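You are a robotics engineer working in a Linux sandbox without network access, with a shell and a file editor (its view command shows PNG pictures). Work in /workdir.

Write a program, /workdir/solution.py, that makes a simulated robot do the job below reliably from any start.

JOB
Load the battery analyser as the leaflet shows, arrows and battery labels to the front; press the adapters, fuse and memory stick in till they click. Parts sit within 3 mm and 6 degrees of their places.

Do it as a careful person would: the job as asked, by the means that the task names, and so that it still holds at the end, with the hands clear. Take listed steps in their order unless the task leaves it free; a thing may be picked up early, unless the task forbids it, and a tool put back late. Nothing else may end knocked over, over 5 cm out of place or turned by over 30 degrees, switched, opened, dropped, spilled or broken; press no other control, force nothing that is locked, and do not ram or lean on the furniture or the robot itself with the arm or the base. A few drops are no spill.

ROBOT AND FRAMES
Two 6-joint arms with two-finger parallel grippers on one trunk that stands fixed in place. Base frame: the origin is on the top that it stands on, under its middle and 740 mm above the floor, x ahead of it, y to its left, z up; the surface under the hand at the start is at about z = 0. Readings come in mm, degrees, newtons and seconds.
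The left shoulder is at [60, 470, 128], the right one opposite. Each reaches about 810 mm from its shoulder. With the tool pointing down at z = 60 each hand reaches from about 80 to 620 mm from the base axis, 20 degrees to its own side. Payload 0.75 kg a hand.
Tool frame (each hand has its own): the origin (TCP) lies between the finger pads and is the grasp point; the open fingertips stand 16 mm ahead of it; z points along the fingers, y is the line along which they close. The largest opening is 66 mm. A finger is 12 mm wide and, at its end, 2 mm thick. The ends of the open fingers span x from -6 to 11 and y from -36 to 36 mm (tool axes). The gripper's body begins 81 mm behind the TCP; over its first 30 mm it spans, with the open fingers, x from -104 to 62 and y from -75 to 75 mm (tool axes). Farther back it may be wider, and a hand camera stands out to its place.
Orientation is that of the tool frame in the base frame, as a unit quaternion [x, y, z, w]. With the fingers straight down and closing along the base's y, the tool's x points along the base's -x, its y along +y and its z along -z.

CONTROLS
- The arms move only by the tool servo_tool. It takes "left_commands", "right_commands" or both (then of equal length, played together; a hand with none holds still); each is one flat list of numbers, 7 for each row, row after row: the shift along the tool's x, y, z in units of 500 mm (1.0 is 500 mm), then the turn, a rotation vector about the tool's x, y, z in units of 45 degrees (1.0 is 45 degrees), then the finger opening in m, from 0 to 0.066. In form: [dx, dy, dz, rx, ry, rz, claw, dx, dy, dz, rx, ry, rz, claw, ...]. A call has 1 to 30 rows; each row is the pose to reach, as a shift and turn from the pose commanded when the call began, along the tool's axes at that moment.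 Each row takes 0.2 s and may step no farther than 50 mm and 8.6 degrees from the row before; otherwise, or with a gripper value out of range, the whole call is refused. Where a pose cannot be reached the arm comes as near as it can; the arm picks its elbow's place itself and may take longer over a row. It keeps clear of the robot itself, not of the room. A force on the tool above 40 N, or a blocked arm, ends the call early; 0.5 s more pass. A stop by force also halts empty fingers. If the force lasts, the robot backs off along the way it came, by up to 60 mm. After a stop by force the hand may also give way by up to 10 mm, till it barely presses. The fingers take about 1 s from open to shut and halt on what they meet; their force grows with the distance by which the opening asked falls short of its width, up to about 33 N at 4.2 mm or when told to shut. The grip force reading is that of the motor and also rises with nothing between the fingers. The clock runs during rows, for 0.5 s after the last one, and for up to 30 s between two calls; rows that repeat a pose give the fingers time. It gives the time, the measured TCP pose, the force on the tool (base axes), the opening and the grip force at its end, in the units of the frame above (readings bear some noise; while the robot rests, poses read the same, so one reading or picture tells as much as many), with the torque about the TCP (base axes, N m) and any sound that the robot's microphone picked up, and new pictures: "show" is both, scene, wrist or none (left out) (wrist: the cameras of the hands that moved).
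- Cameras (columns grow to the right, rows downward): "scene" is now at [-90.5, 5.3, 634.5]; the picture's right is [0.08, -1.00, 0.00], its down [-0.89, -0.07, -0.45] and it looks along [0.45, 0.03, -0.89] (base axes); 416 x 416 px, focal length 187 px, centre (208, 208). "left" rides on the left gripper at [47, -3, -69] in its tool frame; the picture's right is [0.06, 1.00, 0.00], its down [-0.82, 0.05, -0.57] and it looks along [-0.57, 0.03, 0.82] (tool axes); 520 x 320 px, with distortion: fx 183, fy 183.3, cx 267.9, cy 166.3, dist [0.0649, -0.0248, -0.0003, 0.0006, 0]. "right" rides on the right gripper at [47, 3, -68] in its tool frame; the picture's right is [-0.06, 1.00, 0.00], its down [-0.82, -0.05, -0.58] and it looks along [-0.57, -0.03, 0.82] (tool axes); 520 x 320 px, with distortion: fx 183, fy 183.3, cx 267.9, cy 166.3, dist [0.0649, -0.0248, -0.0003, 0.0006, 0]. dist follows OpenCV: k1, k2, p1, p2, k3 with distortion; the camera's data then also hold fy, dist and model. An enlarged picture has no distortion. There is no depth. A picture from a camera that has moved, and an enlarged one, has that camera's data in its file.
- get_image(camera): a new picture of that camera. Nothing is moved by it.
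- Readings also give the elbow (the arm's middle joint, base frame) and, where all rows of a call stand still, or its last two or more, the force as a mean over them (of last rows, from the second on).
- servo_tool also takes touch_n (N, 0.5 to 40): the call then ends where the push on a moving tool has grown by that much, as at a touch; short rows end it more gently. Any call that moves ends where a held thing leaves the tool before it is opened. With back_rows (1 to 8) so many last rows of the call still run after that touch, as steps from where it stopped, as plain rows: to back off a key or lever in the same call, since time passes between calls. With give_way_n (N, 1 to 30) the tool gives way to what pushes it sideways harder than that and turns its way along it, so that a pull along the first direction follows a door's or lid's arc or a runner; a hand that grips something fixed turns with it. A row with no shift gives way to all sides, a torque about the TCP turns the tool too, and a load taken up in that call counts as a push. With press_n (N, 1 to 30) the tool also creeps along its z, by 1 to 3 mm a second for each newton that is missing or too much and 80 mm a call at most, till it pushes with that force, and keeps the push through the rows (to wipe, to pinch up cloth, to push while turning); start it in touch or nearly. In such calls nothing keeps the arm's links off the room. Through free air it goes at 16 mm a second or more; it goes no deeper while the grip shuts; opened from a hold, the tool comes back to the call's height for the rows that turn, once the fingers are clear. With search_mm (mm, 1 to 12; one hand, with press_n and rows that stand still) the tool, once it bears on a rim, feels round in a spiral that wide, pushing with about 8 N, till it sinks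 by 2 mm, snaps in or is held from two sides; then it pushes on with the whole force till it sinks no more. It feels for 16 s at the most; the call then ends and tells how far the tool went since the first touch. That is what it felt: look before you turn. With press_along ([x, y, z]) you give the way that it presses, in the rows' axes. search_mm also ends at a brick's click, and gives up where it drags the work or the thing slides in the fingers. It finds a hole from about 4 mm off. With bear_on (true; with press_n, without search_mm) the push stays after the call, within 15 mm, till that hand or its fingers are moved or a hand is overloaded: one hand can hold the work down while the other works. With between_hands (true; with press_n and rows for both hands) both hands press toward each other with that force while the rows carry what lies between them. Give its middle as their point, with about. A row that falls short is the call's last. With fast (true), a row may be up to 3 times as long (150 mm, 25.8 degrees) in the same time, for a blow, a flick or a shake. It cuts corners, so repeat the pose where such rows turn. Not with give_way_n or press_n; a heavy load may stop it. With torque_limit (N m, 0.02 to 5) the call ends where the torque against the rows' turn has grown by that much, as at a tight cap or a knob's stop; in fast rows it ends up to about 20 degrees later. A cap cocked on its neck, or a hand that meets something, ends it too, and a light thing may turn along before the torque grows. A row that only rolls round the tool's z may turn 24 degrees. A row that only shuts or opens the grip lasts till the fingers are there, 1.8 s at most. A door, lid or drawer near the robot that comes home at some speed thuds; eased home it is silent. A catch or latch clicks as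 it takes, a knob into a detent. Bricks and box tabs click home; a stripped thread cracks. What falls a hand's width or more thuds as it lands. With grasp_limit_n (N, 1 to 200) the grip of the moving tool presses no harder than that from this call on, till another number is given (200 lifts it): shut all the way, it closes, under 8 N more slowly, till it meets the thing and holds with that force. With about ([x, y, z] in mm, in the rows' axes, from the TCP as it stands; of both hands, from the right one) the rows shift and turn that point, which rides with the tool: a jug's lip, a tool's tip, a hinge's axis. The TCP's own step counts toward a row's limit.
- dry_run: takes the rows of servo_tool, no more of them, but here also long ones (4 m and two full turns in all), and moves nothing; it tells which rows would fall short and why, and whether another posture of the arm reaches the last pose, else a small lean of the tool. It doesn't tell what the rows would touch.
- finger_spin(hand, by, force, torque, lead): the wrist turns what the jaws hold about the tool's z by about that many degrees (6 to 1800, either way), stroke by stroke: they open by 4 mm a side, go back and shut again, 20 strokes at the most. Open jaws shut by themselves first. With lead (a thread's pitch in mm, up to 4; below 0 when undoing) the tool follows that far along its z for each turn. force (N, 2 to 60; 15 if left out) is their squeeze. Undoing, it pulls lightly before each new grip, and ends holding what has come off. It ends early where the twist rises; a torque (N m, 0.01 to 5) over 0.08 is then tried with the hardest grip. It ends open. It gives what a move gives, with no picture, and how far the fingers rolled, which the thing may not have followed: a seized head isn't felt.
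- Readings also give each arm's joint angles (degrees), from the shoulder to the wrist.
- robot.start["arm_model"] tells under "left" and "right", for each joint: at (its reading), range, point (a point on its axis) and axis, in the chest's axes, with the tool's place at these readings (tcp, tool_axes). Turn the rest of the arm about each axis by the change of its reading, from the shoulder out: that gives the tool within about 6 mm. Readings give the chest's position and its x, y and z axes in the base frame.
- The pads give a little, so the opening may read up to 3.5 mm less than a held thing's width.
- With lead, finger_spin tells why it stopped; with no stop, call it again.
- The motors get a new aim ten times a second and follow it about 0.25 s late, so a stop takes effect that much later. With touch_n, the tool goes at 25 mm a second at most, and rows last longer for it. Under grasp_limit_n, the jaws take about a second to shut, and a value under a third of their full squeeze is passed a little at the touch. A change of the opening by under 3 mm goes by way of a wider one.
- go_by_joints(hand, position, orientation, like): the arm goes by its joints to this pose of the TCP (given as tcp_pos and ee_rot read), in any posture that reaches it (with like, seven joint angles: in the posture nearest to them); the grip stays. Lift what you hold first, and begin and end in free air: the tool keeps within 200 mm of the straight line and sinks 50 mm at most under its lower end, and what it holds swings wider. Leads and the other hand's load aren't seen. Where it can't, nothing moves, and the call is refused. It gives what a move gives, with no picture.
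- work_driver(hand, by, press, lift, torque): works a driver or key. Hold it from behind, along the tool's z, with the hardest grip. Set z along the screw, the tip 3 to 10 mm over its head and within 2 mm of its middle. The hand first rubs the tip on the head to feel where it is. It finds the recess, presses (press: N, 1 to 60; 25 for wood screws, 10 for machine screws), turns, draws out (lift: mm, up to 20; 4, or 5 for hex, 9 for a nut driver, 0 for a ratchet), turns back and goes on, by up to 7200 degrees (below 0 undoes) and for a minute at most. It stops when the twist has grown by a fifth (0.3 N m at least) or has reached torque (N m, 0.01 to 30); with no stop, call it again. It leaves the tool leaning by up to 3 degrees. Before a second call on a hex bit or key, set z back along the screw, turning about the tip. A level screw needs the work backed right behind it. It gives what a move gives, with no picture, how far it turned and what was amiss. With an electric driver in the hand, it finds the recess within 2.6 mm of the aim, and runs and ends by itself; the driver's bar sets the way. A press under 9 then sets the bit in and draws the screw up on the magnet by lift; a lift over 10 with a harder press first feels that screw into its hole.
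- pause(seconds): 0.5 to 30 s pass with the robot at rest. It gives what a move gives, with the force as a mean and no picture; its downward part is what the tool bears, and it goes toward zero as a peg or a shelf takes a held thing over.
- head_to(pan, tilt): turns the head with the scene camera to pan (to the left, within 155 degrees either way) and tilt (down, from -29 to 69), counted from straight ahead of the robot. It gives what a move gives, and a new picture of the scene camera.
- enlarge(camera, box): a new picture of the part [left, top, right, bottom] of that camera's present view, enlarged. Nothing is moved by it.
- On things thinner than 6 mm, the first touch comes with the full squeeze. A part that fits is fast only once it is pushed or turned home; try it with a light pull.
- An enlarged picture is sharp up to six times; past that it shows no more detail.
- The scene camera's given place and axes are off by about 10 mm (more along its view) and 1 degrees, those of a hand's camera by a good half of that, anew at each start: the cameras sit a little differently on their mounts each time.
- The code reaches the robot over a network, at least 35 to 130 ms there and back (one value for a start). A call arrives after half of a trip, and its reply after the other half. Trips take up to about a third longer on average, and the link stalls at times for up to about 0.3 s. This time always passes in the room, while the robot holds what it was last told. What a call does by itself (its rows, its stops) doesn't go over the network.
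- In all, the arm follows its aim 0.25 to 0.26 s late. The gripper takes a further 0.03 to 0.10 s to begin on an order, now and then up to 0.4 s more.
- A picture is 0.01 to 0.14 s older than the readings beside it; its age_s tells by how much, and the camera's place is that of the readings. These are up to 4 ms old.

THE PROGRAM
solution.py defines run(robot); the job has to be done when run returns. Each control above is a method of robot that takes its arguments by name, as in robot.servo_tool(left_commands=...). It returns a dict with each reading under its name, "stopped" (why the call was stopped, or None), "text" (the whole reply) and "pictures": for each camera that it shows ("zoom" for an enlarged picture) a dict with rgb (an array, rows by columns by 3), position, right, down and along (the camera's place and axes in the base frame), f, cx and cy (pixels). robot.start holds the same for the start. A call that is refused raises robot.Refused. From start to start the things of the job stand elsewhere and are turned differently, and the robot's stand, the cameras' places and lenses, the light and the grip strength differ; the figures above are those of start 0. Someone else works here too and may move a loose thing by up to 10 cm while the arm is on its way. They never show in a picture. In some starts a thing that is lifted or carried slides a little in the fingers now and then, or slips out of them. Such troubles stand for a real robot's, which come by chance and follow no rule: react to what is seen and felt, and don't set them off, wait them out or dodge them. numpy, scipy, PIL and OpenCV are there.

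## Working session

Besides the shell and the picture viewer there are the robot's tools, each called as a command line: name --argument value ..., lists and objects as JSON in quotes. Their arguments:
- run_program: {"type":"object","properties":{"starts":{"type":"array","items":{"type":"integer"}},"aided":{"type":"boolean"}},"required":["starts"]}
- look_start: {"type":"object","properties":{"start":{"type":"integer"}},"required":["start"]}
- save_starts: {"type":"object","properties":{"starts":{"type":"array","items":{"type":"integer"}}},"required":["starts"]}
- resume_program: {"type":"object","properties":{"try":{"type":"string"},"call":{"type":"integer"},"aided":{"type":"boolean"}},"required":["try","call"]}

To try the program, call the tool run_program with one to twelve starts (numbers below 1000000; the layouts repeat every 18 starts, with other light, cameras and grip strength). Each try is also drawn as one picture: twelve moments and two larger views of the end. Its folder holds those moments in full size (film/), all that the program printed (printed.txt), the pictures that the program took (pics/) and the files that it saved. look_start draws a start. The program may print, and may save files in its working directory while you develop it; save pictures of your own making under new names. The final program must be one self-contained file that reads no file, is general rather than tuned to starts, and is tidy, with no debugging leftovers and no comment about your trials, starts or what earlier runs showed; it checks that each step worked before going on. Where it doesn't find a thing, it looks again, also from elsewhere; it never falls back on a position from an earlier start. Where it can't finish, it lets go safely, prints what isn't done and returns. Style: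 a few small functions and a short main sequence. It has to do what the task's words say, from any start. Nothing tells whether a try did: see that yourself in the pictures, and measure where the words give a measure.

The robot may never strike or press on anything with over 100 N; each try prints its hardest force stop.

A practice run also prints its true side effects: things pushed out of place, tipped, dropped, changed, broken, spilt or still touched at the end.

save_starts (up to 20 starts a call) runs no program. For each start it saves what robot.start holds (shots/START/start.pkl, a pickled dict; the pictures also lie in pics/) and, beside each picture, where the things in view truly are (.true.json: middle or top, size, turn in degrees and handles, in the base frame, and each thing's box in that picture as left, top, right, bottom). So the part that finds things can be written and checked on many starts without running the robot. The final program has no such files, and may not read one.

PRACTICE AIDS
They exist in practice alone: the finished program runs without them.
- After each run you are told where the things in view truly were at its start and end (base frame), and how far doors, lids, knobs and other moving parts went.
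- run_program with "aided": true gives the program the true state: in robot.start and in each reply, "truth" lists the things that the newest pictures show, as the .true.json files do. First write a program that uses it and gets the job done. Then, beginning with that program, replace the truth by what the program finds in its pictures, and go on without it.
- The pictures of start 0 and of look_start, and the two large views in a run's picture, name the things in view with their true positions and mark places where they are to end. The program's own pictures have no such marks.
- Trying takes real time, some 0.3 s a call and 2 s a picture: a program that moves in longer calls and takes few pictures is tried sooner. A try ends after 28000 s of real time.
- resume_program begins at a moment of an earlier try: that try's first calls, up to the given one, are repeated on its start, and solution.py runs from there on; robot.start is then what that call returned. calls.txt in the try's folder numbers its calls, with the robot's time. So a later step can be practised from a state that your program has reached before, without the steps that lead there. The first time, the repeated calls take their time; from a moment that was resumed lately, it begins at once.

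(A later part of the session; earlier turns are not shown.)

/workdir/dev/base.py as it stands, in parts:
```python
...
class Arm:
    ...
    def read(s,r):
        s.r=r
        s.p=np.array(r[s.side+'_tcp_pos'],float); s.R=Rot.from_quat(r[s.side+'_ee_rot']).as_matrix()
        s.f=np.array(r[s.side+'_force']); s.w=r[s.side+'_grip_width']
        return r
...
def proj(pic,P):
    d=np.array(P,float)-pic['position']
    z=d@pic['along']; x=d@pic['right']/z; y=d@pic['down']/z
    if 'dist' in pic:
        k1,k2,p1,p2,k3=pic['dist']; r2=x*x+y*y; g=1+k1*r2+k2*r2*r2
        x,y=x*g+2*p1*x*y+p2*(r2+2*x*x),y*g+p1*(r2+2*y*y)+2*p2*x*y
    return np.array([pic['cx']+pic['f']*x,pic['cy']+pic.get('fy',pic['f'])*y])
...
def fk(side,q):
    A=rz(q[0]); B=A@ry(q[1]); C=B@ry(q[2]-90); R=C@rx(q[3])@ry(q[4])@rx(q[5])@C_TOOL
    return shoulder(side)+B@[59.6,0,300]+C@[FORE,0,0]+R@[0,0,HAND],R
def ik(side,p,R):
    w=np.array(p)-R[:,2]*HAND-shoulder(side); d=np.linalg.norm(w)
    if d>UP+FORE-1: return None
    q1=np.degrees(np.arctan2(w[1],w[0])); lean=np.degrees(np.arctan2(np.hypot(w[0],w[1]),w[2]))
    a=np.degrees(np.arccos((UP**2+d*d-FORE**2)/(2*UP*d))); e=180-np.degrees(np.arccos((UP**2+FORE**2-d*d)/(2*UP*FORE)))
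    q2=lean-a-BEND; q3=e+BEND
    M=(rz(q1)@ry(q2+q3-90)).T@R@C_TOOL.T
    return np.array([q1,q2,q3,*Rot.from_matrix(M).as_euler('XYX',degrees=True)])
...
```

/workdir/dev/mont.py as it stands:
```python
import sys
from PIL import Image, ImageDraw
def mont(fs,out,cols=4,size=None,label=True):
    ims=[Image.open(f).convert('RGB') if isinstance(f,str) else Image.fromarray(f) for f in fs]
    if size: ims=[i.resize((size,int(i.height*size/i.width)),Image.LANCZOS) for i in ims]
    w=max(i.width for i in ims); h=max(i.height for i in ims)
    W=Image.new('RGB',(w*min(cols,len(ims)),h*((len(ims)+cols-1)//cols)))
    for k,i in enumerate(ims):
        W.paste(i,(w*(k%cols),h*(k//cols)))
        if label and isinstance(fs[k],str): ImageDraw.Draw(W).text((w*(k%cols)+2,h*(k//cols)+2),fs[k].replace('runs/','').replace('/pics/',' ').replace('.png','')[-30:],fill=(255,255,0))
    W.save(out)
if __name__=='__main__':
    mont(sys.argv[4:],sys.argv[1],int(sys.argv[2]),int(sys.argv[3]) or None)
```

```bash
cd /workdir; ls runs/006_start5; sed -n 17,56p runs/006_start5/printed.txt | cut -c1-110
```

```text
calls.txt
data.pkl
film
film.png
pics
printed.txt
solution.py
right t=66.9 p=[ 298.9 -199.   220.3] rot=[ 0.   -0.51 90.32] f=[-6.2 -6.9 -5.7] w=66.1 stop=None
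right t=71.1 p=[ 201.5 -100.1  199.7] rot=[-0.24  0.12 44.77] f=[-2.9 -6.3 -2.3] w=66.1 stop=None
right t=75.1 p=[309.7 -99.2 139.8] rot=[ 11.99 -11.99  89.42] f=[0.3 0.4 4.4] w=66.1 stop=None
right t=75.9 p=[310.  -99.4 138.1] rot=[ 11.99 -11.74  89.43] f=[-3.  -3.6  0.2] w=66.1 stop=None
right t=76.7 p=[311.1 -99.9 136.8] rot=[ 11.99 -11.48  89.44] f=[-4.3 -5.1  0.3] w=66.1 stop=None
right t=77.5 p=[ 311.8 -100.4  135.8] rot=[ 11.99 -11.48  89.44] f=[-6.3 -6.3 -1.5] w=66.1 stop=None
right t=78.3 p=[ 312.1 -100.4  135.9] rot=[ 11.99 -11.48  89.44] f=[-6.5 -7.2 -1.5] w=66.1 stop=None
right t=79.1 p=[ 313.5 -101.4  135. ] rot=[ 11.86 -11.35  89.29] f=[-7.4 -8.9 -2.5] w=66.1 stop=None
right t=80.0 p=[ 318.3 -101.1  134.9] rot=[ 11.86 -11.35  89.29] f=[-7.2 -8.4 -3.2] w=66.1 stop=None
right t=80.8 p=[ 318.5 -100.9  135. ] rot=[ 11.86 -11.35  89.29] f=[-6.2 -9.4 -2.9] w=66.1 stop=None
right t=81.6 p=[ 318.5 -100.9  135. ] rot=[ 11.86 -11.35  89.29] f=[-1.7 -1.7 -0.6] w=66.1 stop=None
right t=82.4 p=[ 318.5 -100.9  134.9] rot=[ 11.86 -11.35  89.29] f=[1.  1.1 2. ] w=66.1 stop=None
right t=83.2 p=[ 318.4 -100.9  134.8] rot=[ 11.99 -11.23  89.29] f=[4.6 4.6 2.2] w=66.1 stop=None
right t=84.0 p=[ 317.  -101.2  133.6] rot=[ 11.86 -10.97  89.39] f=[5.  5.9 2. ] w=66.1 stop=None
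right t=84.8 p=[ 311.6 -100.2  130.4] rot=[ 11.99 -10.46  89.41] f=[7.9 9.3 1.6] w=66.1 stop=None
right t=85.6 p=[ 311.3 -100.1  130.4] rot=[ 11.98 -10.45  89.33] f=[ 4.2  5.  -1. ] w=66.1 stop=None
right t=86.4 p=[310.5 -99.5 130.4] rot=[ 12.11 -10.32  89.33] f=[ 2.4  2.4 -0.4] w=66.1 stop=None
right t=87.2 p=[310.1 -99.2 130.5] rot=[ 12.11 -10.32  89.33] f=[-1.5 -3.1 -3.2] w=66.1 stop=None
right t=88.0 p=[309.2 -98.5 130.6] rot=[ 12.11 -10.32  89.33] f=[-2.3 -4.1 -3.9] w=66.1 stop=None
right t=89.0 p=[309.3 -98.3 130.9] rot=[ 11.98 -10.58  89.24] f=[-2.6 -3.7 -3.3] w=66.1 stop=None
right t=89.8 p=[309.9 -92.2 136.1] rot=[ 12.12 -11.35  89.28] f=[-6.7 -9.3 -2.4] w=66.1 stop=None
right t=90.6 p=[310.  -92.  136.2] rot=[ 12.12 -11.35  89.28] f=[-4.4 -6.  -2.2] w=66.1 stop=None
right t=91.4 p=[310.  -92.  136.2] rot=[ 12.12 -11.35  89.28] f=[0.3 1.5 1.8] w=66.1 stop=None
right t=92.2 p=[310.  -92.1 136.1] rot=[ 12.12 -11.35  89.28] f=[1.1 2.  1.1] w=66.1 stop=None
right t=93.0 p=[309.9 -92.1 136. ] rot=[ 12.12 -11.35  89.28] f=[3.1 4.4 1.7] w=66.1 stop=None
right t=93.8 p=[309.6 -93.4 135.1] rot=[ 12.12 -11.23  89.45] f=[3.9 5.8 1.5] w=66.1 stop=None
right t=94.7 p=[309.3 -99.3 128.9] rot=[ 11.86 -10.08  89.43] f=[ 7.8 12.   0.6] w=66.1 stop=None
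right t=95.5 p=[ 310.6 -100.3  128.9] rot=[ 11.85 -10.07  89.35] f=[ 7.4  9.7 -1.8] w=66.1 stop=None
right t=96.3 p=[ 310.6 -100.3  129.4] rot=[ 11.85 -10.2   89.34] f=[ 3.6  4.9 -4.2] w=66.1 stop=None
right t=97.1 p=[ 310.3 -100.5  129.6] rot=[ 11.85 -10.07  89.35] f=[ 2.9  4.3 -5.1] w=66.1 stop=None
right t=98.0 p=[ 309.9 -100.9  129.8] rot=[11.86 -9.95 89.43] f=[ 2.7  4.2 -6.2] w=66.1 stop=None
right t=98.8 p=[ 309.9 -101.2  130.9] rot=[ 11.86 -10.08  89.43] f=[ 3.3  4.3 -5.7] w=66.1 stop=None
right t=99.6 p=[ 309.  -101.4  135.1] rot=[11.98 -9.81 89.35] f=[ 1.3  1.4 -7. ] w=66.1 stop=None
right t=100.5 p=[ 309.  -101.4  135.5] rot=[11.98 -9.81 89.35] f=[ 2.   3.1 -4.1] w=66.1 stop=None
right t=101.4 p=[ 309.2 -101.1  135.8] rot=[11.85 -9.94 89.35] f=[ 5.   5.6 -1.3] w=66.1 stop=None
right t=102.2 p=[ 309.6 -100.7  136. ] rot=[ 11.98 -10.2   89.34] f=[ 6.4  7.6 -0.8] w=66.1 stop=None
right t=103.0 p=[ 309.8 -100.4  136.5] rot=[ 11.98 -10.32  89.33] f=[ 8.   9.8 -0.5] w=66.1 stop=None
right t=103.8 p=[ 310.  -100.2  136.6] rot=[ 11.98 -10.45  89.33] f=[6.1 7.7 1.9] w=66.1 stop=None
right t=104.6 p=[310.9 -99.8 134.7] rot=[ 11.86 -10.84  89.23] f=[4.4 6.7 2. ] w=66.1 stop=None
left t=111.9 p=[309.6 120.3 139.8] rot=[  0.51  -0.13 -90.4 ] f=[-7.8  9.3 -2.1] w=65.9 stop=None
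```

```bash
cd /workdir; cat > /tmp/t.py <<'E'
exec(open('dev/base.py').read())
import matplotlib
E
python3 /tmp/t.py 2>&1 | tail -1; cat > /tmp/t.py <<'E'
exec(open('dev/base.py').read())
np.set_printoptions(precision=2,suppress=True,linewidth=200)
def jac(side,q):
    p,R=fk(side,q); J=[]
    for j in range(6):
        p2,R2=fk(side,q+np.eye(6)[j]*0.01); J.append(np.r_[(p2-p)/1000,Rot.from_matrix(R2@R.T).as_rotvec()]/np.radians(0.01))
    return np.array(J).T
for s in (5,10):
  D=pickle.load(open(f'runs/006_start{s}/data.pkl','rb'))
  for side in('right','left'):
    S=[d for d in D if d['side']==side and len(d['pics'])==1]
    r=S[0]['r']; p=np.array(r[side+'_tcp_pos']); R=Rot.from_quat(r[side+'_ee_rot']).as_matrix()
    steps=[np.zeros(3)]+[np.eye(3)[ax]*d for ax in range(3) for d in (1,1,1,1,1,5,-1,-1,-1,-1,-1,-5)]
    E=[];T=[];Q=[]
    for d,st in zip(S,steps):
        r=d['r']; p=p+st; qc=ik(side,p,R); q=ik(side,r[side+'_tcp_pos'],Rot.from_quat(r[side+'_ee_rot']).as_matrix())
        tau=jac(side,q).T@np.r_[r[side+'_force'],r[side+'_moment']]
        E.append(qc-q);T.append(tau);Q.append(q)
    E=np.array(E);T=np.array(T);Q=np.array(Q)
    print(s,side,'range e',np.ptp(E,axis=0),'range tau',T.min(0),T.max(0))
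    print('   slope',np.array([np.polyfit(E[:,j],T[:,j],1)[0] for j in range(6)]),'corr',np.array([np.corrcoef(E[:,j],T[:,j])[0,1] for j in range(6)]))
    if s==5 and side=='right':
        for e,t,q,st in zip(E[:26],T,Q,steps): print(st,q-Q[0],e,t)
E
python3 /tmp/t.py
```

```text
ModuleNotFoundError: No module named 'matplotlib'
5 right range e [0.52 1.56 1.24 0.44 0.81 0.61] range tau [-0.46 -1.93 -3.83 -0.52 -2.44 -0.07] [0.7  2.77 3.73 0.28 1.97 0.05]
   slope [-1.14 -1.02 -6.42 -0.14  4.56  0.03] corr [-0.61 -0.5  -0.86 -0.11  0.68  0.19]
[0. 0. 0.] [0. 0. 0. 0. 0. 0.] [0. 0. 0. 0. 0. 0.] [-0.   -1.93 -1.57  0.01 -0.25 -0.03]
[1. 0. 0.] [-0.07  0.22 -0.    0.05  0.02 -0.1 ] [-0.05 -0.11 -0.15 -0.03  0.04 -0.01] [ 0.19 -0.31  1.03 -0.12  0.72 -0.03]
[1. 0. 0.] [-0.25  0.47 -0.13  0.11  0.16 -0.3 ] [ 0.02 -0.25 -0.19 -0.07 -0.03  0.08] [ 0.3  -0.38  1.54 -0.09  1.1  -0.04]
[1. 0. 0.] [-0.37  0.53 -0.01  0.15  0.01 -0.47] [ 0.03 -0.19 -0.46 -0.09  0.19  0.14] [ 0.7   0.28  2.6  -0.05  1.47 -0.04]
[1. 0. 0.] [-0.4   0.56 -0.07  0.16  0.04 -0.49] [-0.04 -0.11 -0.56 -0.08  0.21  0.06] [ 0.54  0.32  2.88 -0.11  1.68 -0.02]
[1. 0. 0.] [-0.59  0.69 -0.1   0.07  0.08 -0.49] [ 0.03 -0.12 -0.7   0.03  0.24 -0.05] [ 0.43  0.65  3.62 -0.22  1.97 -0.04]
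[5. 0. 0.] [-1.08  1.28 -0.92  0.15  0.4  -0.97] [-0.01 -0.14 -0.68  0.05  0.26 -0.1 ] [ 0.44  1.01  3.73 -0.25  1.93 -0.03]
[-1. -0. -0.] [-1.09  1.33 -1.01  0.14  0.43 -0.96] [ 0.1  -0.3  -0.43  0.03  0.15 -0.  ] [-0.18  0.83  3.63 -0.52  1.88 -0.05]
[-1. -0. -0.] [-1.09  1.33 -1.01  0.14  0.43 -0.96] [ 0.21 -0.42 -0.27  0.01  0.08  0.1 ] [ 0.16  0.14  0.74 -0.1   0.38 -0.01]
[-1. -0. -0.] [-1.09  1.33 -0.99  0.15  0.42 -0.97] [ 0.32 -0.54 -0.12 -0.01  0.04  0.21] [-0.05 -0.87 -1.04  0.   -0.34 -0.04]
[-1. -0. -0.] [-1.14  1.39 -1.06  0.29  0.54 -1.06] [ 0.48 -0.71  0.1  -0.17 -0.15  0.41] [-0.44 -0.84 -2.39 -0.08 -1.25 -0.07]
[-1. -0. -0.] [-0.97  1.39 -0.87  0.15  0.57 -0.94] [ 0.42 -0.83  0.07 -0.05 -0.24  0.4 ] [-0.26 -0.6  -2.53  0.05 -1.33 -0.03]
[-5. -0. -0.] [-0.38  1.35 -0.21  0.24  0.31 -0.45] [ 0.38 -1.35  0.21 -0.24 -0.31  0.45] [-0.46 -0.34 -3.56  0.07 -2.09 -0.06]
[0. 1. 0.] [-0.33  1.33 -0.18  0.22  0.29 -0.32] [ 0.42 -1.19 -0.02 -0.24 -0.25  0.42] [-0.24  0.68 -1.28  0.03 -1.02 -0.01]
[0. 1. 0.] [-0.25  1.39 -0.27  0.33  0.41 -0.27] [ 0.43 -1.11 -0.14 -0.38 -0.32  0.48] [-0.29  0.39 -0.6   0.03 -0.45  0.05]
[0. 1. 0.] [-0.18  1.39 -0.28  0.32  0.41 -0.19] [ 0.44 -0.96 -0.33 -0.39 -0.29  0.5 ] [-0.22  1.43  1.98 -0.22  0.77  0.01]
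[0. 1. 0.] [-0.02  1.38 -0.29  0.29  0.4  -0.02] [ 0.37 -0.8  -0.52 -0.39 -0.23  0.44] [-0.21  1.7   2.53 -0.24  1.    0.04]
[0. 1. 0.] [ 0.05  1.26 -0.17  0.13  0.15  0.17] [ 0.38 -0.55 -0.84 -0.25  0.06  0.35] [ 0.06  1.45  2.32 -0.13  0.99 -0.01]
[0. 5. 0.] [ 0.5   1.53 -1.49  0.04  0.41  0.68] [ 0.36 -0.09 -0.55 -0.29  0.02  0.36] [ 0.15  0.61  3.53 -0.16  1.94  0.01]
[-0. -1. -0.] [ 0.5   1.57 -1.56  0.04  0.45  0.69] [ 0.27 -0.27 -0.27 -0.26 -0.06  0.24] [ 0.09  0.64  2.45 -0.06  1.23  0.04]
[-0. -1. -0.] [ 0.5   1.57 -1.56  0.04  0.45  0.69] [ 0.19 -0.42 -0.07 -0.23 -0.1   0.14] [ 0.24 -0.72 -0.89  0.23 -0.25  0.04]
[-0. -1. -0.] [ 0.49  1.56 -1.53  0.04  0.42  0.68] [ 0.11 -0.55  0.11 -0.21 -0.13  0.05] [ 0.05 -0.52 -1.02  0.12 -0.52  0.02]
[-0. -1. -0.] [ 0.5   1.55 -1.5   0.04  0.4   0.68] [ 0.01 -0.69  0.28 -0.19 -0.15 -0.06] [-0.07 -0.78 -2.08  0.13 -1.17 -0.01]
[-0. -1. -0.] [ 0.41  1.45 -1.19  0.11  0.34  0.38] [ 0.02 -0.73  0.18 -0.23 -0.13  0.14] [-0.05 -0.56 -2.33  0.26 -1.34  0.05]
[-0. -5. -0.] [-0.02  1.51 -0.18  0.08  0.41 -0.04] [ 0.02 -1.51  0.18 -0.08 -0.41  0.04] [ 0.18  0.1  -3.83  0.28 -2.44 -0.03]
[0. 0. 1.] [-0.24  1.51 -0.19  0.11  0.45 -0.18] [ 0.24 -1.56  0.06 -0.12 -0.28  0.22] [-0.33  0.77 -2.87  0.01 -2.38 -0.  ]
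5 left range e [0.53 1.74 1.37 0.32 0.76 0.72] range tau [-0.67 -2.47 -4.37 -0.28 -2.84 -0.06] [0.49 2.11 4.32 0.36 2.27 0.07]
   slope [-0.24 -0.22 -6.34  0.68  4.88  0.04] corr [-0.13 -0.1  -0.9   0.35  0.52  0.26]
10 right range e [0.52 1.61 1.34 0.52 0.87 0.7 ] range tau [-0.59 -1.31 -3.59 -0.27 -2.32 -0.08] [0.6  2.54 3.54 0.36 1.89 0.04]
   slope [-1.   -0.78 -5.35  0.3   3.97  0.  ] corr [-0.54 -0.41 -0.9   0.23  0.73  0.03]
10 left range e [0.54 1.58 1.05 0.43 0.71 0.6 ] range tau [-0.67 -1.9  -3.94 -0.31 -2.62 -0.08] [0.86 1.85 3.76 0.42 1.92 0.06]
   slope [-0.85 -0.13 -7.88 -0.05  4.02  0.05] corr [-0.34 -0.07 -0.96 -0.04  0.55  0.27]
```

```bash
cd /workdir; python3 - <<'E'
import pickle,sys; sys.path.insert(0,'dev')
from mont import *
D=pickle.load(open('runs/006_start5/data.pkl','rb'))
S=[d for d in D if d['side']=='left' and len(d['pics'])==2]
import numpy as np
g=lambda a:(255*(a/255.)**0.6).astype('uint8')
mont([g(S[i]['pics'][1]['rgb']) for i in (1,2,3,6,7,8)],'view/a.png',3)
S=[d for d in D if d['side']=='right' and len(d['pics'])==2]
mont([g(S[i]['pics'][1]['rgb']) for i in (2,3,4,6,13,15)],'view/b.png',3)
E
```

```text
(no output)
```

View /workdir/view/a.png

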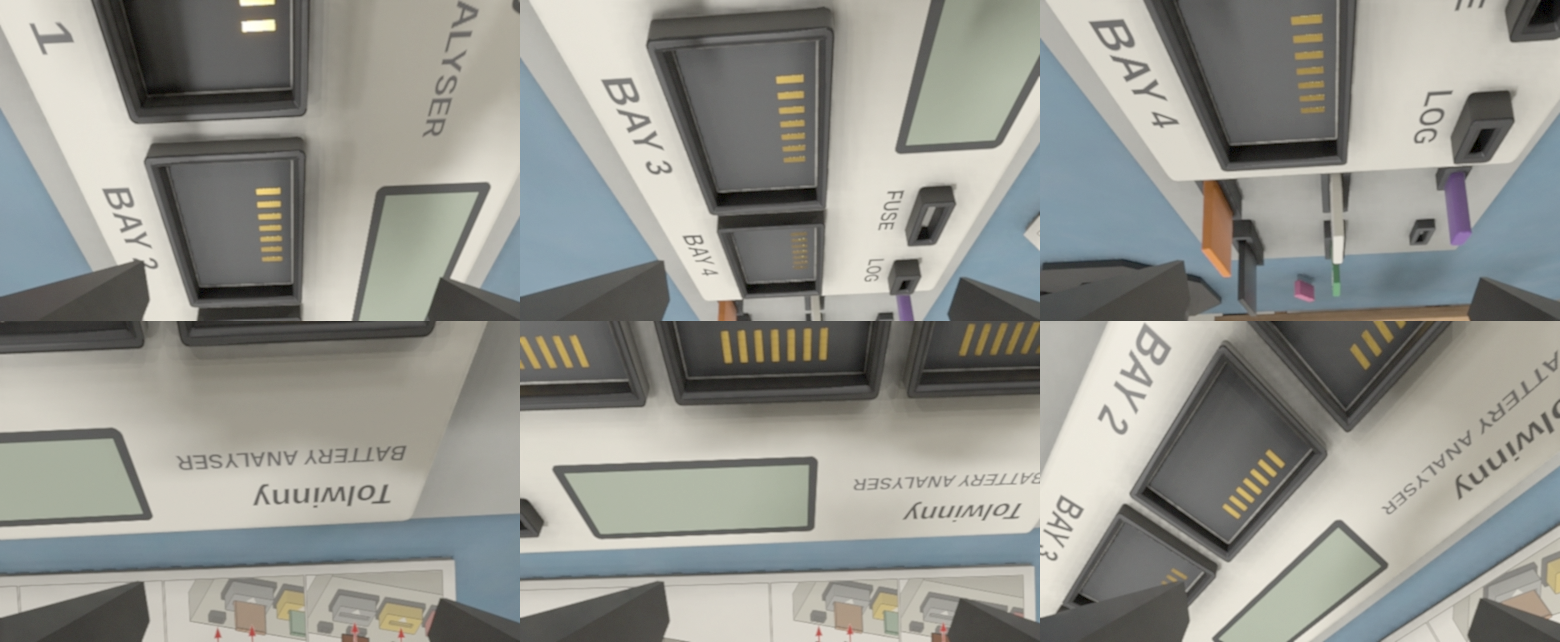

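View /workdir/view/b.png

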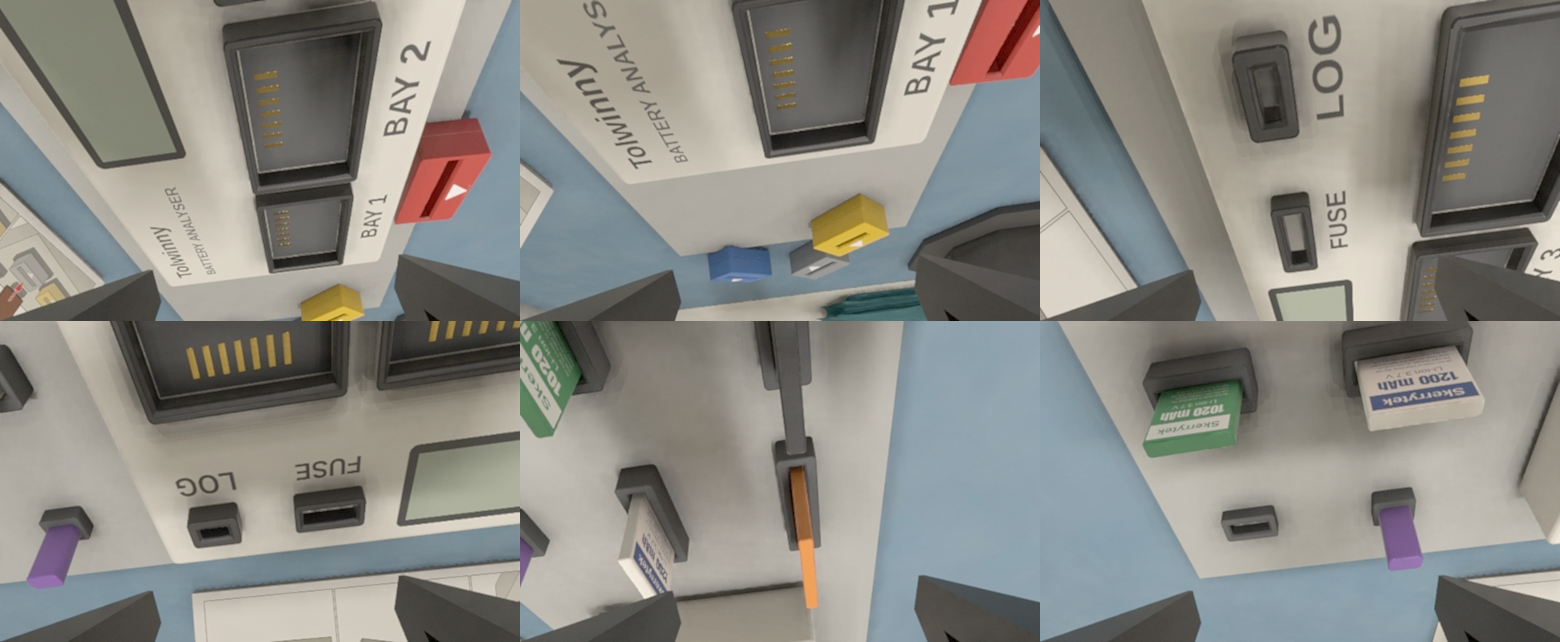

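```bash
cd /workdir; python3 - <<'E'
import pickle,sys,cv2; sys.path.insert(0,'dev')
import numpy as np
D=pickle.load(open('runs/006_start5/data.pkl','rb'))
pics=D[0]['pics'][1:]
def rect(z,x0,x1,y0,y1,s=3):
    X,Y=np.meshgrid(np.arange(x1,x0,-1/s),np.arange(y1,y0,-1/s),indexing='ij')
    out=np.zeros(X.shape+(3,),'uint8')
    for p in pics:
        d=np.stack([X+317,Y+1,np.full_like(X,z)],-1)-p['position']; w=d@p['along']
        u=(p['cx']+p['f']*(d@p['right'])/w).astype('f4'); v=(p['cy']+p['f']*(d@p['down'])/w).astype('f4')
        m=(u>2)&(u<413)&(v>2)&(v<413)
        out[m]=cv2.remap(p['rgb'],u,v,cv2.INTER_CUBIC)[m]
    for x in range(int(np.ceil(x0/20)*20),x1,20): cv2.line(out,(0,(x1-x)*s),(15,(x1-x)*s),(255,0,0)); cv2.putText(out,str(x),(17,(x1-x)*s+4),0,.35,(255,0,0))
    for y in range(int(np.ceil(y0/20)*20),y1,20):
        cv2.putText(out,str(y),((y1-y)*s-8,10),0,.35,(255,0,0))
        for x in range(int(np.ceil(x0/20)*20),x1,20): cv2.circle(out,((y1-y)*s,(x1-x)*s),1,(255,0,0),-1)
    return out
cv2.imwrite('view/a.png',rect(62,-100,100,-190,190)[...,::-1])
E
```

```text
(no output)
```

View /workdir/view/a.png

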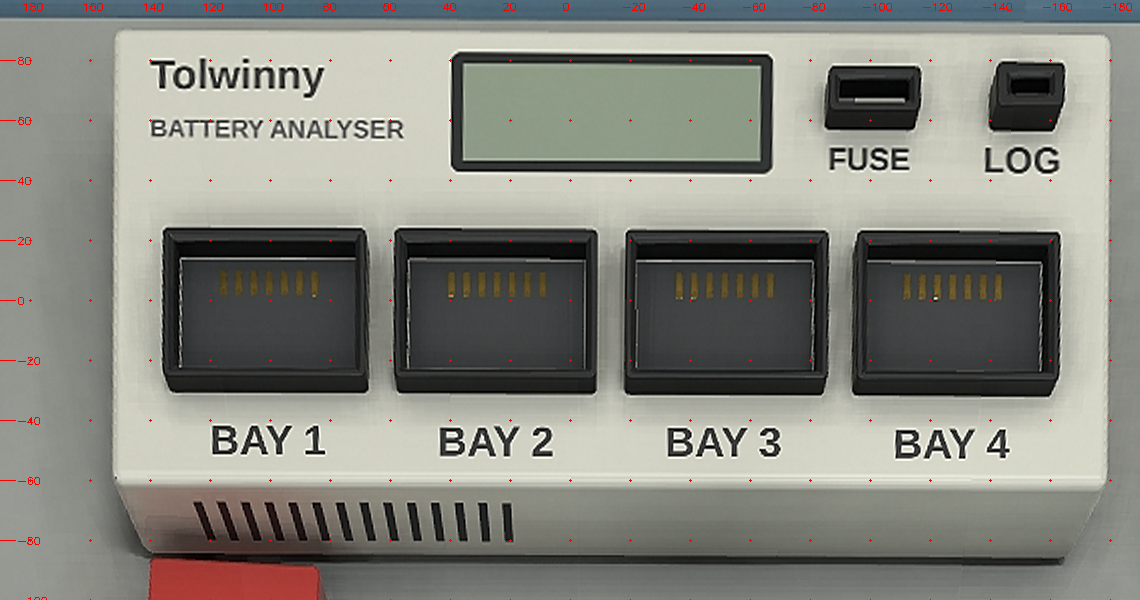

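```bash
cd /workdir; cat > dev/vis.py <<'E'
import itertools, cv2, numpy as np
from collections import namedtuple
from scipy.spatial.transform import Rotation

def pose(p=(0, 0, 0), R=np.eye(3)):
    T = np.eye(4)
    T[:3, :3], T[:3, 3] = R, p
    return T
def turn(axis, degrees):
    return pose(R=Rotation.from_euler(axis, degrees, degrees=True).as_matrix())
def inv(T):
    return pose(-T[:3, :3].T @ T[:3, 3], T[:3, :3].T)
def apply(T, points):
    return np.asarray(points) @ T[:3, :3].T + T[:3, 3]
def twist(T):
    return np.r_[T[:3, 3], Rotation.from_matrix(T[:3, :3]).as_rotvec(degrees=True)]
def untwist(v):
    return pose(v[:3], Rotation.from_rotvec(v[3:], degrees=True).as_matrix())
def unit(v):
    return v / np.maximum(np.linalg.norm(v, axis=-1, keepdims=True), 1e-9)

Block = namedtuple("Block", "centre half radius kind")
def block(x, y, z0, depth, width, z1, kind, radius=0.8):
    return Block(np.array([x, y, (z0 + z1) / 2]), np.array([depth, width, z1 - z0]) / 2, radius, kind)

class View:
    def __init__(self, pic):
        self.rgb = pic["rgb"]
        self.img = cv2.GaussianBlur(self.rgb.astype(np.float32), (0, 0), 0.8)
        self.f = np.array([pic["f"], pic.get("fy", pic["f"])])
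        self.centre = np.array([pic["cx"], pic["cy"]]) + PIX
        self.dist = np.array(pic.get("dist", np.zeros(5)), float)
        self.T = pose(pic["position"], Rotation.from_matrix(np.c_[pic["right"], pic["down"], pic["along"]]).as_matrix())
        self.free = np.ones(self.rgb.shape[:2], bool)
    def project(self, P):
        xy = np.clip(P[..., :2] / np.maximum(P[..., 2:], 1e-3), -1.8, 1.8) if self.dist.any() else P[..., :2] / np.maximum(P[..., 2:], 1e-3)
        r2 = np.minimum((xy ** 2).sum(-1, keepdims=True), 3.0)
        k1, k2, p1, p2, _ = self.dist
        skew = 2 * xy * (xy @ [p2, p1])[..., None] + r2 * [p2, p1]
        return (xy * (1 + k1 * r2 + k2 * r2 * r2) + skew) * self.f + self.centre
    def sees(self, uv, margin=3):
        h, w = self.free.shape
        inside = ((uv > margin) & (uv < [w - 1 - margin, h - 1 - margin])).all(-1)
        u, v = np.clip(uv, 0, [w - 1, h - 1]).astype(int).T
        return inside & self.free[v, u]
    def sample(self, uv):
        uv = uv.astype(np.float32)
        return cv2.remap(self.img, uv[..., 0], uv[..., 1], cv2.INTER_LINEAR, borderMode=cv2.BORDER_REPLICATE)
PIX = -0.5

def hidden(points, eye, blocks, shrink=0.0):
    out = np.zeros(len(points), bool)
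    ray = eye - points
    ray = np.where(np.abs(ray) < 1e-6, 1e-6, ray)
    for b in blocks:
        if b.half.min() > 0.3:
            a, c = (b.centre - b.half + shrink - points) / ray, (b.centre + b.half - shrink - points) / ray
            near, far = np.minimum(a, c).max(1), np.maximum(a, c).min(1)
            out |= (near < far) & (far > 0) & (near < 1)
    return out

def edges(b, eye, f, spacing=5, counts=None):
    """Outline samples: points, tangents, outward directions."""
    P, Tn, N, K = [], [], [], []
    core = np.maximum(b.half - b.radius, 0)
    rel = eye - b.centre
    for k, (i, j) in enumerate(((1, 2), (2, 0), (0, 1))):
        reach = b.half[k] - b.radius - 1.0
        if reach <= 0: continue
        for si, sj in itertools.product((-1, 1), repeat=2):
            corner = np.zeros(3); corner[i], corner[j] = si * core[i], sj * core[j]
            to_eye = rel - corner
            fi, fj = to_eye[i] * si > b.radius, to_eye[j] * sj > b.radius
            if not (fi or fj) or (fi and fj): continue
            n = int(np.clip(2 * reach * f / np.linalg.norm(to_eye) / spacing, 2, 30))
            t = np.eye(3)[k]
            out = unit(np.cross(t, to_eye))
            out *= np.sign(out[i] * si + out[j] * sj)
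            s = (np.arange(n) + 0.5) / n * 2 - 1
            P.append(b.centre + corner + out * b.radius + np.outer(s * reach, t)); Tn.append(np.tile(t, (n, 1))); N.append(np.tile(out, (n, 1)))
            K.append(np.c_[np.full(n,k),np.full(n,si),np.full(n,sj),s])
    if not P: return np.zeros((0,3)),np.zeros((0,3)),np.zeros((0,3)),np.zeros((0,4))
    return np.vstack(P), np.vstack(Tn), np.vstack(N), np.vstack(K)

def samples(view, T, blocks, spacing=5):
    """T: object -> camera"""
    eye = inv(T)[:3, 3]
    out = []
    for n, b in enumerate(blocks):
        if b.kind is None: continue
        P, t, o, K = edges(b, eye, view.f[0], spacing)
        out.append(np.c_[P, t, o, np.full(len(P), b.kind), np.full(len(P), n), K])
    S = np.vstack(out)
    Pc = apply(T, S[:, :3]); S = S[(Pc[:, 2] > 15) & view.sees(view.project(Pc))]
    probe = S[:, :3] + 0.7 * S[:, 6:9] + 1.5 * unit(eye - S[:, :3])
    S = S[~hidden(probe, eye, blocks, 0.3)]
    return S

def normals(view, T, S):
    Pc = apply(T, S[:, :3]); uv = view.project(Pc)
    t = unit(view.project(apply(T, S[:, :3] + 0.1 * S[:, 3:6])) - uv)
    n = t[:, ::-1] * [1, -1]
    n *= np.sign(((view.project(apply(T, S[:, :3] + 0.1 * S[:, 6:9])) - uv) * n).sum(1))[:, None]
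    return Pc, uv, t, n

def strength(view, uv, t, n, kind, reach):
    s = np.arange(-reach - 2, reach + 3)
    line = uv[:, None] + s[:, None] * n[:, None]
    prof = sum(view.sample(line + d * t[:, None]) for d in (-1.5, 0, 1.5)) / 3
    d = prof[:, 2:] - prof[:, :-2]
    g = np.where(kind[:, None] == 0, np.sqrt((d ** 2).mean(-1)), np.maximum(d.mean(-1) * kind[:, None], 0))
    level = (prof[:, 2:] + prof[:, :-2]).mean(-1) / 2 + 15
    return g, level

def match(view, uv, t, n, kind, reach):
    g, level = strength(view, uv, t, n, kind, reach)
    a, b, c = g[:, :-2], g[:, 1:-1], g[:, 2:]
    s = np.arange(-reach, reach + 1)
    contrast = b / level[:, 1:-1]
    score = np.where((b >= a) & (b > c) & (b > 2), np.sqrt(contrast) * np.exp(-0.5 * (s / reach) ** 2), 0)
    k = score.argmax(1); i = np.arange(len(k))
    a, b, c = a[i, k], b[i, k], c[i, k]
    off = s[k] + 0.5 * (a - c) / np.minimum(a - 2 * b + c, -1e-6)
    w = np.where(score[i, k] > 0, np.clip(contrast[i, k] / 0.15, 0, 1), 0)
    return np.where(w > 0, off, 0), w

def jacobian(view, T, S, Pc, n):
    """d(offset)/d(twist of object, own axes, mm and degrees)"""
    nf = n * view.f
    g = np.c_[nf, -(nf * Pc[:, :2]).sum(1) / Pc[:, 2]] / Pc[:, 2:] @ T[:3, :3]
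    return np.c_[g, np.radians(np.cross(S[:, :3], g))]

def fit(view, T, blocks, sigma, reaches=(12, 8, 5, 3, 2), prior=None):
    prior = T if prior is None else prior
    info = np.diag(1 / np.asarray(sigma, float) ** 2)
    for reach in reaches:
        S = samples(view, T, blocks)
        if len(S) < 8: return T, 0, 0
        Pc, uv, t, n = normals(view, T, S)
        off, w = match(view, uv, t, n, S[:, 9], reach)
        J = jacobian(view, T, S, Pc, n)
        d = np.zeros(6); e0 = twist(inv(prior) @ T)
        for c in (reach, reach / 2, reach / 3, reach / 4, reach/4):
            r = off - J @ d
            W = w / (1 + (r / c) ** 2) ** 2 / (c * c * 4)
            H = J.T @ (J * W[:, None]) + info
            d = np.linalg.solve(H, J.T @ (W * off) - info @ e0)
        T = T @ untwist(d)
    r = off - J @ d
    return T, float((w * (np.abs(r) < 1)).sum() / len(r)), len(r)

def shift_search(view, T, blocks, span):
    """Turn the camera so that the model's outline lies best on the picture's edges."""
    S = samples(view, T, blocks, 8)
    if len(S) < 8: return []
    Pc, uv, t, n = normals(view, T, S)
    step = max(span / 14, 1.5)
    L = cv2.GaussianBlur(np.log(view.img.mean(-1) + 15), (0, 0), step * 0.7)
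    gy, gx = np.gradient(L * step)
    a = np.arange(-span, span + 1, step); du, dv = np.meshgrid(a, a)
    U = (uv[:, :1] + du.ravel()).astype(np.float32); V = (uv[:, 1:] + dv.ravel()).astype(np.float32)
    g = cv2.remap(gx, U, V, cv2.INTER_LINEAR) * n[:, :1] + cv2.remap(gy, U, V, cv2.INTER_LINEAR) * n[:, 1:]
    g = np.where(S[:, 9:10] == 0, np.abs(g), g * S[:, 9:10])
    score = np.clip(g, -0.1, 0.25).mean(0).reshape(du.shape)
    peaks = np.argwhere(score >= cv2.dilate(score.astype(np.float32), np.ones((5, 5))) - 1e-6)
    peaks = sorted(peaks, key=lambda p: -score[tuple(p)])[:3]
    out = []
    mid = (uv.mean(0) - view.centre) / view.f
    for i, j in peaks:
        R = Rotation.align_vectors([np.r_[mid + np.array([du[i, j], dv[i, j]]) / view.f, 1]], [np.r_[mid, 1]])[0].as_matrix()
        out.append(pose(R=R) @ T)
    return out

def draw(view, T, blocks, scale=2, img=None, col=(0,255,0)):
    if img is None: img = cv2.resize((255*(view.rgb/255.)**0.7).astype('uint8'), None, fx=scale, fy=scale, interpolation=cv2.INTER_CUBIC)
    S = samples(view, T, blocks)
    if len(S):
        Pc, uv, t, n = normals(view, T, S)
        off, w = match(view, uv, t, n, S[:, 9], 3)
        for p, o, ww in zip(uv, off, w):
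            cv2.circle(img, tuple(np.round(((p + .5) * scale - .5) * 16).astype(int)), 16, col if abs(o) < 1 and ww > .3 else (255, 0, 0), -1, cv2.LINE_AA, 4)
    return img
E
cat > dev/cal1.py <<'E'
import sys,pickle; sys.path.insert(0,'dev')
from vis import *
from mont import mont
np.set_printoptions(precision=2,suppress=True,linewidth=200)
G=dict(top=61,bx=-20,pitch=76,bd=48,bw=66,bz=69,lx=49.5,ly=0,ld=39,lw=107,ld2=32,lw2=99,lz=61.5,fx=50,fy=-86.5,fd=13,fw=30,fz=69,ux=50,uy=-137.5,ud=13,uw=22,uz=71,
   hz=24,hd=15,hx=9,sz=21,sd=14,sw=22,gz=18,gd=13,gw=30,r=0.8,board=8,cz=61.3,cx=-9,cl=9,cp=5,cw=2.2)
def model(G):
    g=type('G',(),G); B=[block(0,0,8,150,330,g.top,None,3), block(0,0,0,240,740,g.board,None)]
    B+=[block(g.bx,g.pitch*(1.5-i),g.top-g.r,g.bd,g.bw,g.bz,1,g.r) for i in range(4)]
    B+=[block(g.lx,g.ly,g.top,g.ld,g.lw,g.lz,1,0),block(g.lx,g.ly,g.lz-.01,g.ld2,g.lw2,g.lz,-1,0)]
    B+=[block(g.fx,g.fy,g.top-g.r,g.fd,g.fw,g.fz,1,g.r),block(g.ux,g.uy,g.top-g.r,g.ud,g.uw,g.uz,1,g.r)]
    for x,y,w,h in ((0,-235,39,56),(-75,-320,50,66),(0,-320,34,53),(-75,-235,44,61)):
        B+=[block(x,y,g.board-g.r,g.hd,w+g.hx,g.hz,1,g.r),block(x,y,8,6,w,8+h,None)]
    B+=[block(75,-235,g.board-g.r,g.sd,g.sw,g.sz,1,g.r),block(75,-235,20,9,18,60,None),block(75,-320,g.board-g.r,g.gd,g.gw,g.gz,1,g.r)]
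    return B
def fingermask(view,pic,side_mask):
    pass
if __name__=='__main__':
  out=[];ims=[]
  for s in (5,10):
    D=pickle.load(open(f'runs/006_start{s}/data.pkl','rb'))
    A=pose([317,1,0])
    # finger mask from the darkest-everywhere pixels
    M={}
    for side in ('left','right'):
        mx=np.percentile([d['pics'][0]['rgb'].mean(-1) for d in D if d['side']==side and len(d['pics'])==2],85,axis=0)
        M[side]=cv2.dilate((mx<70).astype('uint8'),np.ones((9,9)))==0
    for k,d in enumerate(D[1:]):
        v=View(d['pics'][0]); v.free=M[d['side']]; T0=inv(v.T)@A; B=model(G)
        best=max((fit(v,T,B,[100,100,100,10,10,10]) for T in shift_search(v,T0,B,30)),key=lambda r:r[1])
        T,q,n=best
        E=A@inv(T)
        if len(d['pics'])==2 and s==5:
            print(s,k,d['side'],round(q,2),n,E[:3,3]-v.T[:3,3],Rotation.from_matrix(E[:3,:3]@v.T[:3,:3].T).as_rotvec(degrees=True))
            ims.append(draw(v,T,B,1))
        out.append((s,d,T,q,M[d['side']]))
  mont(ims[::3],'view/a.png',3)
  pickle.dump(out,open('dev/cal1.pkl','wb'))
E
time python3 dev/cal1.py
```

```text
5 0 right 0.9 240 [-0.48 -9.44 13.48] [-0.83  0.75 -3.33]
5 1 right 0.85 235 [ -1.48 -12.34  11.15] [-0.29  1.25 -2.96]
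5 2 right 0.93 144 [  1.35 -10.97  12.28] [-0.96  2.96 -1.86]
5 3 right 1.0 33 [ 3.04 -6.8   8.12] [-0.14  4.44 -1.53]
5 4 right 0.86 236 [ -1.24 -12.    10.96] [-0.05  1.74 -3.18]
5 5 right 0.76 247 [ 1.15 -4.18 15.53] [ 0.61  2.17 -3.57]
5 6 right 0.56 219 [ 2.86 -5.9  11.37] [ 1.62  2.25 -2.6 ]
5 7 right 0.78 257 [-5.27 -5.92 11.63] [ 1.79  0.78 -3.35]
5 8 right 0.9 212 [ -4.   -10.69  12.14] [ 0.61  1.55 -3.25]
5 9 right 0.87 189 [ 5.09 -4.77 15.45] [ 1.46  2.36 -3.55]
5 10 right 0.74 189 [ 9.71 -4.52 15.76] [ 1.58  2.29 -3.71]
5 11 right 0.8 238 [  0.67 -11.54   7.69] [ 0.41  1.54 -3.47]
5 12 right 0.72 218 [ 2.74 -9.04  5.07] [ 0.41  2.64 -3.48]
5 13 right 0.76 192 [ 1.53 -9.09  8.07] [ 0.09  3.4  -2.24]
5 14 right 0.58 91 [ 3.18 -2.33 10.89] [ 0.65  3.34 -3.42]
5 15 right 0.5 73 [-3.4   2.41  4.43] [ 0.22  0.37 -3.9 ]
5 16 right 0.83 216 [  1.2  -15.71   5.91] [ 0.73  1.6  -3.18]
5 17 right 0.88 237 [ 2.52 -9.76 15.79] [-0.5   2.49 -3.05]
5 55 left 0.88 273 [ 4.37  2.83 -3.01] [ 3.15 -1.71 -5.3 ]
5 56 left 0.76 293 [ 4.13 -0.59 -4.65] [ 2.98 -2.73 -5.7 ]
5 57 left 0.8 208 [ 4.12 -4.38 -3.92] [ 2.99 -3.3  -5.8 ]
5 58 left 0.78 114 [ 2.4  -7.55 -6.32] [ 2.33 -3.49 -5.2 ]
5 59 left 0.83 253 [ 7.31 -1.04 -3.3 ] [ 3.3  -0.26 -5.67]
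5 60 left 0.79 159 [25.89  1.68  6.73] [ 4.5   7.47 -5.1 ]
5 61 left 0.8 148 [9.35 0.46 4.21] [ 6.15 -0.85 -3.37]
5 62 left 0.86 209 [ 6.91  1.81 -5.65] [ 4.6  -3.49 -3.57]
5 63 left 0.9 198 [ 6.3   1.7  -4.86] [ 3.85 -2.69 -4.63]
5 64 left 0.91 110 [ 2.6   6.87 -9.44] [ 2.7  -2.19 -5.26]
5 65 left 0.88 94 [ 0.23  2.25 -9.58] [ 4.11 -2.78 -4.95]
5 66 left 0.87 196 [ 6.89  4.89 -3.75] [ 2.91 -0.57 -5.49]
5 67 left 0.87 98 [ 5.51  2.13 -8.7 ] [ 2.4   0.66 -5.25]
5 68 left 0.76 146 [-1.09 -5.09 -4.79] [ 3.28 -1.97 -5.66]Traceback (most recent call last):
  File "/workdir/dev/cal1.py", line 30, in <module>
    best=max((fit(v,T,B,[100,100,100,10,10,10]) for T in shift_search(v,T0,B,30)),key=lambda r:r[1])
ValueError: max() iterable argument is empty

real	0m32.921s
user	0m32.453s
sys	0m0.563s
```

View /workdir/view/a.png

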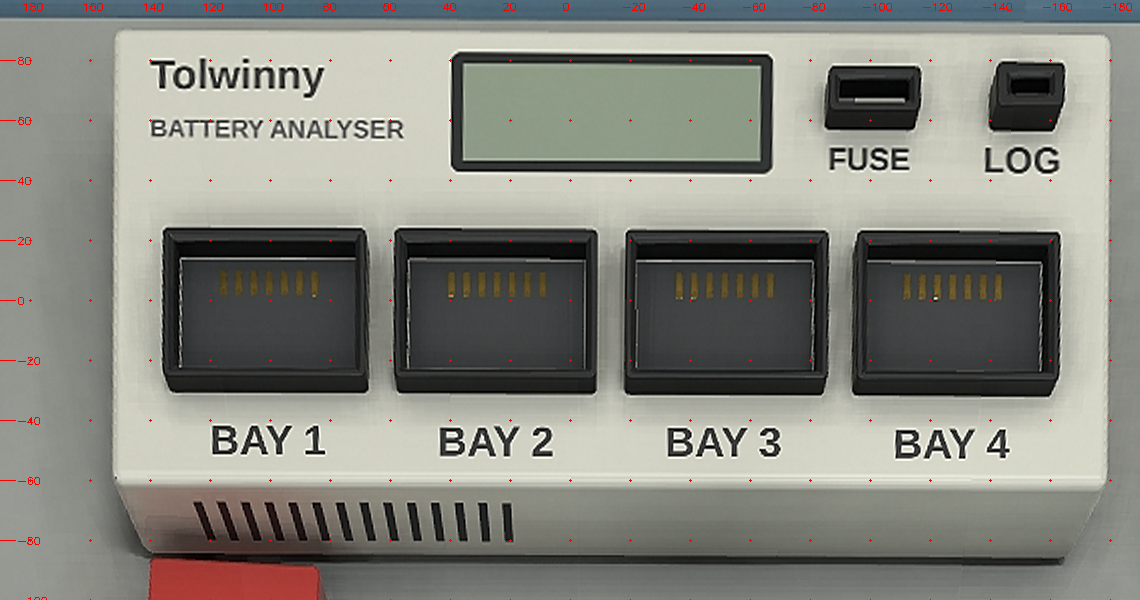

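```bash
cd /workdir; sed -i 's/for T in shift_search(v,T0,B,30)),key=lambda r:r\[1\])/for T in shift_search(v,T0,B,30)),key=lambda r:r[1],default=(T0,0,0))/; s/            print(s,k,d/            0 and print(s,k,d/' dev/cal1.py; python3 dev/cal1.py
cat > dev/cal2.py <<'E'
import sys,pickle; sys.path.insert(0,'dev')
from vis import *
import vis
from cal1 import G,model
from mont import mont
np.set_printoptions(precision=2,suppress=True,linewidth=200)
data=pickle.load(open('dev/cal1.pkl','rb'))
V=[]
for s,d,T,q,M in data:
    if len(d['pics'])==2 and q>0.5:
        v=View(d['pics'][0]); v.free=M; z=View(d['pics'][1])
        h,w=z.free.shape; uu,vv=np.meshgrid(np.arange(w),np.arange(h)); P=np.dstack([(uu-z.centre[0])/z.f[0],(vv-z.centre[1])/z.f[1],np.ones_like(uu)])
        uv=v.project(P).astype('f4'); z.free=cv2.remap(M.astype('uint8'),uv[...,0],uv[...,1],cv2.INTER_NEAREST)>0
        V.append([s,d['side'],[v,z],T])
free=[k for k in G if k not in('board','cz','cx','cl','cp','cw','ly')]
def point(B,S,eye):
    out=np.zeros((len(S),3))
    for n in np.unique(S[:,10]).astype(int):
        b=B[n]; m=S[:,10]==n; s=S[m]; core=np.maximum(b.half-b.radius,0); k=s[:,11].astype(int); P=np.zeros((len(s),3)); i=np.arange(len(s))
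        P[i,(k+1)%3]=s[:,12]*core[(k+1)%3]; P[i,(k+2)%3]=s[:,13]*core[(k+2)%3]; P[i,k]=s[:,14]*(b.half[k]-b.radius-1)
        out[m]=b.centre+P+s[:,6:9]*b.radius
    return out
cams=sorted({(v[0],v[1]) for v in V})
for it,reach in enumerate((4,3,3,2,2,2)):
    B=model(G); Bs=[model({**G,k:G[k]+0.01}) for k in free]; ng=len(free); nc=8*len(cams)
    N=ng+nc+6*len(V); H=np.zeros((N,N)); g=np.zeros(N); R=[]
    for a,(s,side,views,T) in enumerate(V):
        for zi,v in enumerate(views):
            S=samples(v,T,B)
            if len(S)<5: continue
            Pc,uv,t,n=normals(v,T,S); off,w=match(v,uv,t,n,S[:,9],reach*(1+zi)); J=jacobian(v,T,S,Pc,n)
            Jg=np.array([((point(b,S,None)-S[:,:3])*J[:,:3]).sum(1)/0.01 for b in Bs]).T
            Jc=np.zeros((len(S),8)); Jc[:,zi*4:zi*4+4]=np.c_[n,((uv-v.centre)*n).sum(1)/100,np.where(S[:,9]>0,1,-1)]
            W=w/(1+(off/(reach*.3*(1+zi)))**2)**2/(1+zi)
            c=cams.index((s,side))
            idx=np.r_[np.arange(ng),ng+8*c+np.arange(8),ng+nc+6*a+np.arange(6)]; JJ=np.c_[Jg,Jc,J]
            H[np.ix_(idx,idx)]+=JJ.T@(JJ*W[:,None]); g[idx]+=JJ.T@(W*off); R+=list(off[w>.5]/(1+zi))
    reg=np.r_[np.full(ng,.05),np.tile([1e6,1e6,1e6,1e6,.1,.1,.1,1e6] if it<5 else [.1]*8,len(cams)),np.full(6*len(V),1e-3)]
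    d=np.linalg.solve(H+np.diag(reg),g)
    if it<5:
        for k,x in zip(free,d): G[k]+=x
        for a in range(len(V)): V[a][3]=V[a][3]@untwist(d[ng+nc+6*a:][:6])
    print(it,np.median(np.abs(R)),np.mean(np.abs(R)<.5))
    if it>=4: print(d[ng:ng+nc].reshape(-1,8)); print({k:round(float(G[k]+(d[free.index(k)] if it==5 else 0)),2) for k in free})
mont([draw(V[i][2][1],V[i][3],model(G),1) for i in (1,4,12,19,22,26)],'view/a.png',3)
pickle.dump(G,open('dev/G.pkl','wb'))
E
time python3 dev/cal2.py
```

```text
0 0.3548274141783009 0.6200435550807413
1 0.20637909418167635 0.761058183055461
2 0.16155282907119242 0.8155769731700964
3 0.13917699089710484 0.8613220689345257
4 0.13130980161992417 0.8672146696174517
[[-0.    0.    0.   -0.   -0.01  0.38  0.15 -0.  ]
 [ 0.   -0.   -0.   -0.    0.07  0.24  0.11  0.  ]
 [-0.   -0.    0.    0.    0.07  0.23  0.12  0.  ]
 [ 0.   -0.   -0.   -0.    0.03  0.32  0.12 -0.  ]]
{'top': 60.09, 'bx': -22.24, 'pitch': 74.97, 'bd': 48.06, 'bw': 66.0, 'bz': 69.63, 'lx': 46.1, 'ld': 39.02, 'lw': 105.66, 'ld2': 31.78, 'lw2': 98.12, 'lz': 60.03, 'fx': 47.77, 'fy': -84.96, 'fd': 13.87, 'fw': 29.88, 'fz': 70.05, 'ux': 47.76, 'uy': -135.07, 'ud': 13.9, 'uw': 21.89, 'uz': 71.94, 'hz': 24.88, 'hd': 18.1, 'hx': 10.03, 'sz': 20.49, 'sd': 15.99, 'sw': 23.97, 'gz': 18.16, 'gd': 15.95, 'gw': 32.12, 'r': 2.24}
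5 0.12971608412417754 0.8682661837935718
[[ 0.06  0.52  0.35 -0.06  0.1   1.41  0.49 -0.1 ]
 [ 0.08 -0.19 -0.1  -0.03  0.23 -0.15  0.   -0.02]
 [-0.28  0.05  0.06 -0.02 -0.49  0.34  0.17 -0.05]
 [ 0.1  -0.47 -0.19 -0.04  0.24 -0.63 -0.07 -0.07]]
{'top': 60.1, 'bx': -22.21, 'pitch': 74.95, 'bd': 48.1, 'bw': 66.03, 'bz': 69.69, 'lx': 46.09, 'ld': 39.07, 'lw': 105.68, 'ld2': 31.71, 'lw2': 98.04, 'lz': 60.02, 'fx': 47.78, 'fy': -84.94, 'fd': 13.92, 'fw': 29.92, 'fz': 70.09, 'ux': 47.77, 'uy': -135.02, 'ud': 13.94, 'uw': 21.93, 'uz': 71.99, 'hz': 24.92, 'hd': 18.18, 'hx': 10.09, 'sz': 20.53, 'sd': 16.05, 'sw': 24.05, 'gz': 18.21, 'gd': 16.01, 'gw': 32.18, 'r': 2.29}
real	0m40.677s
user	0m39.967s
sys	0m0.783s
```

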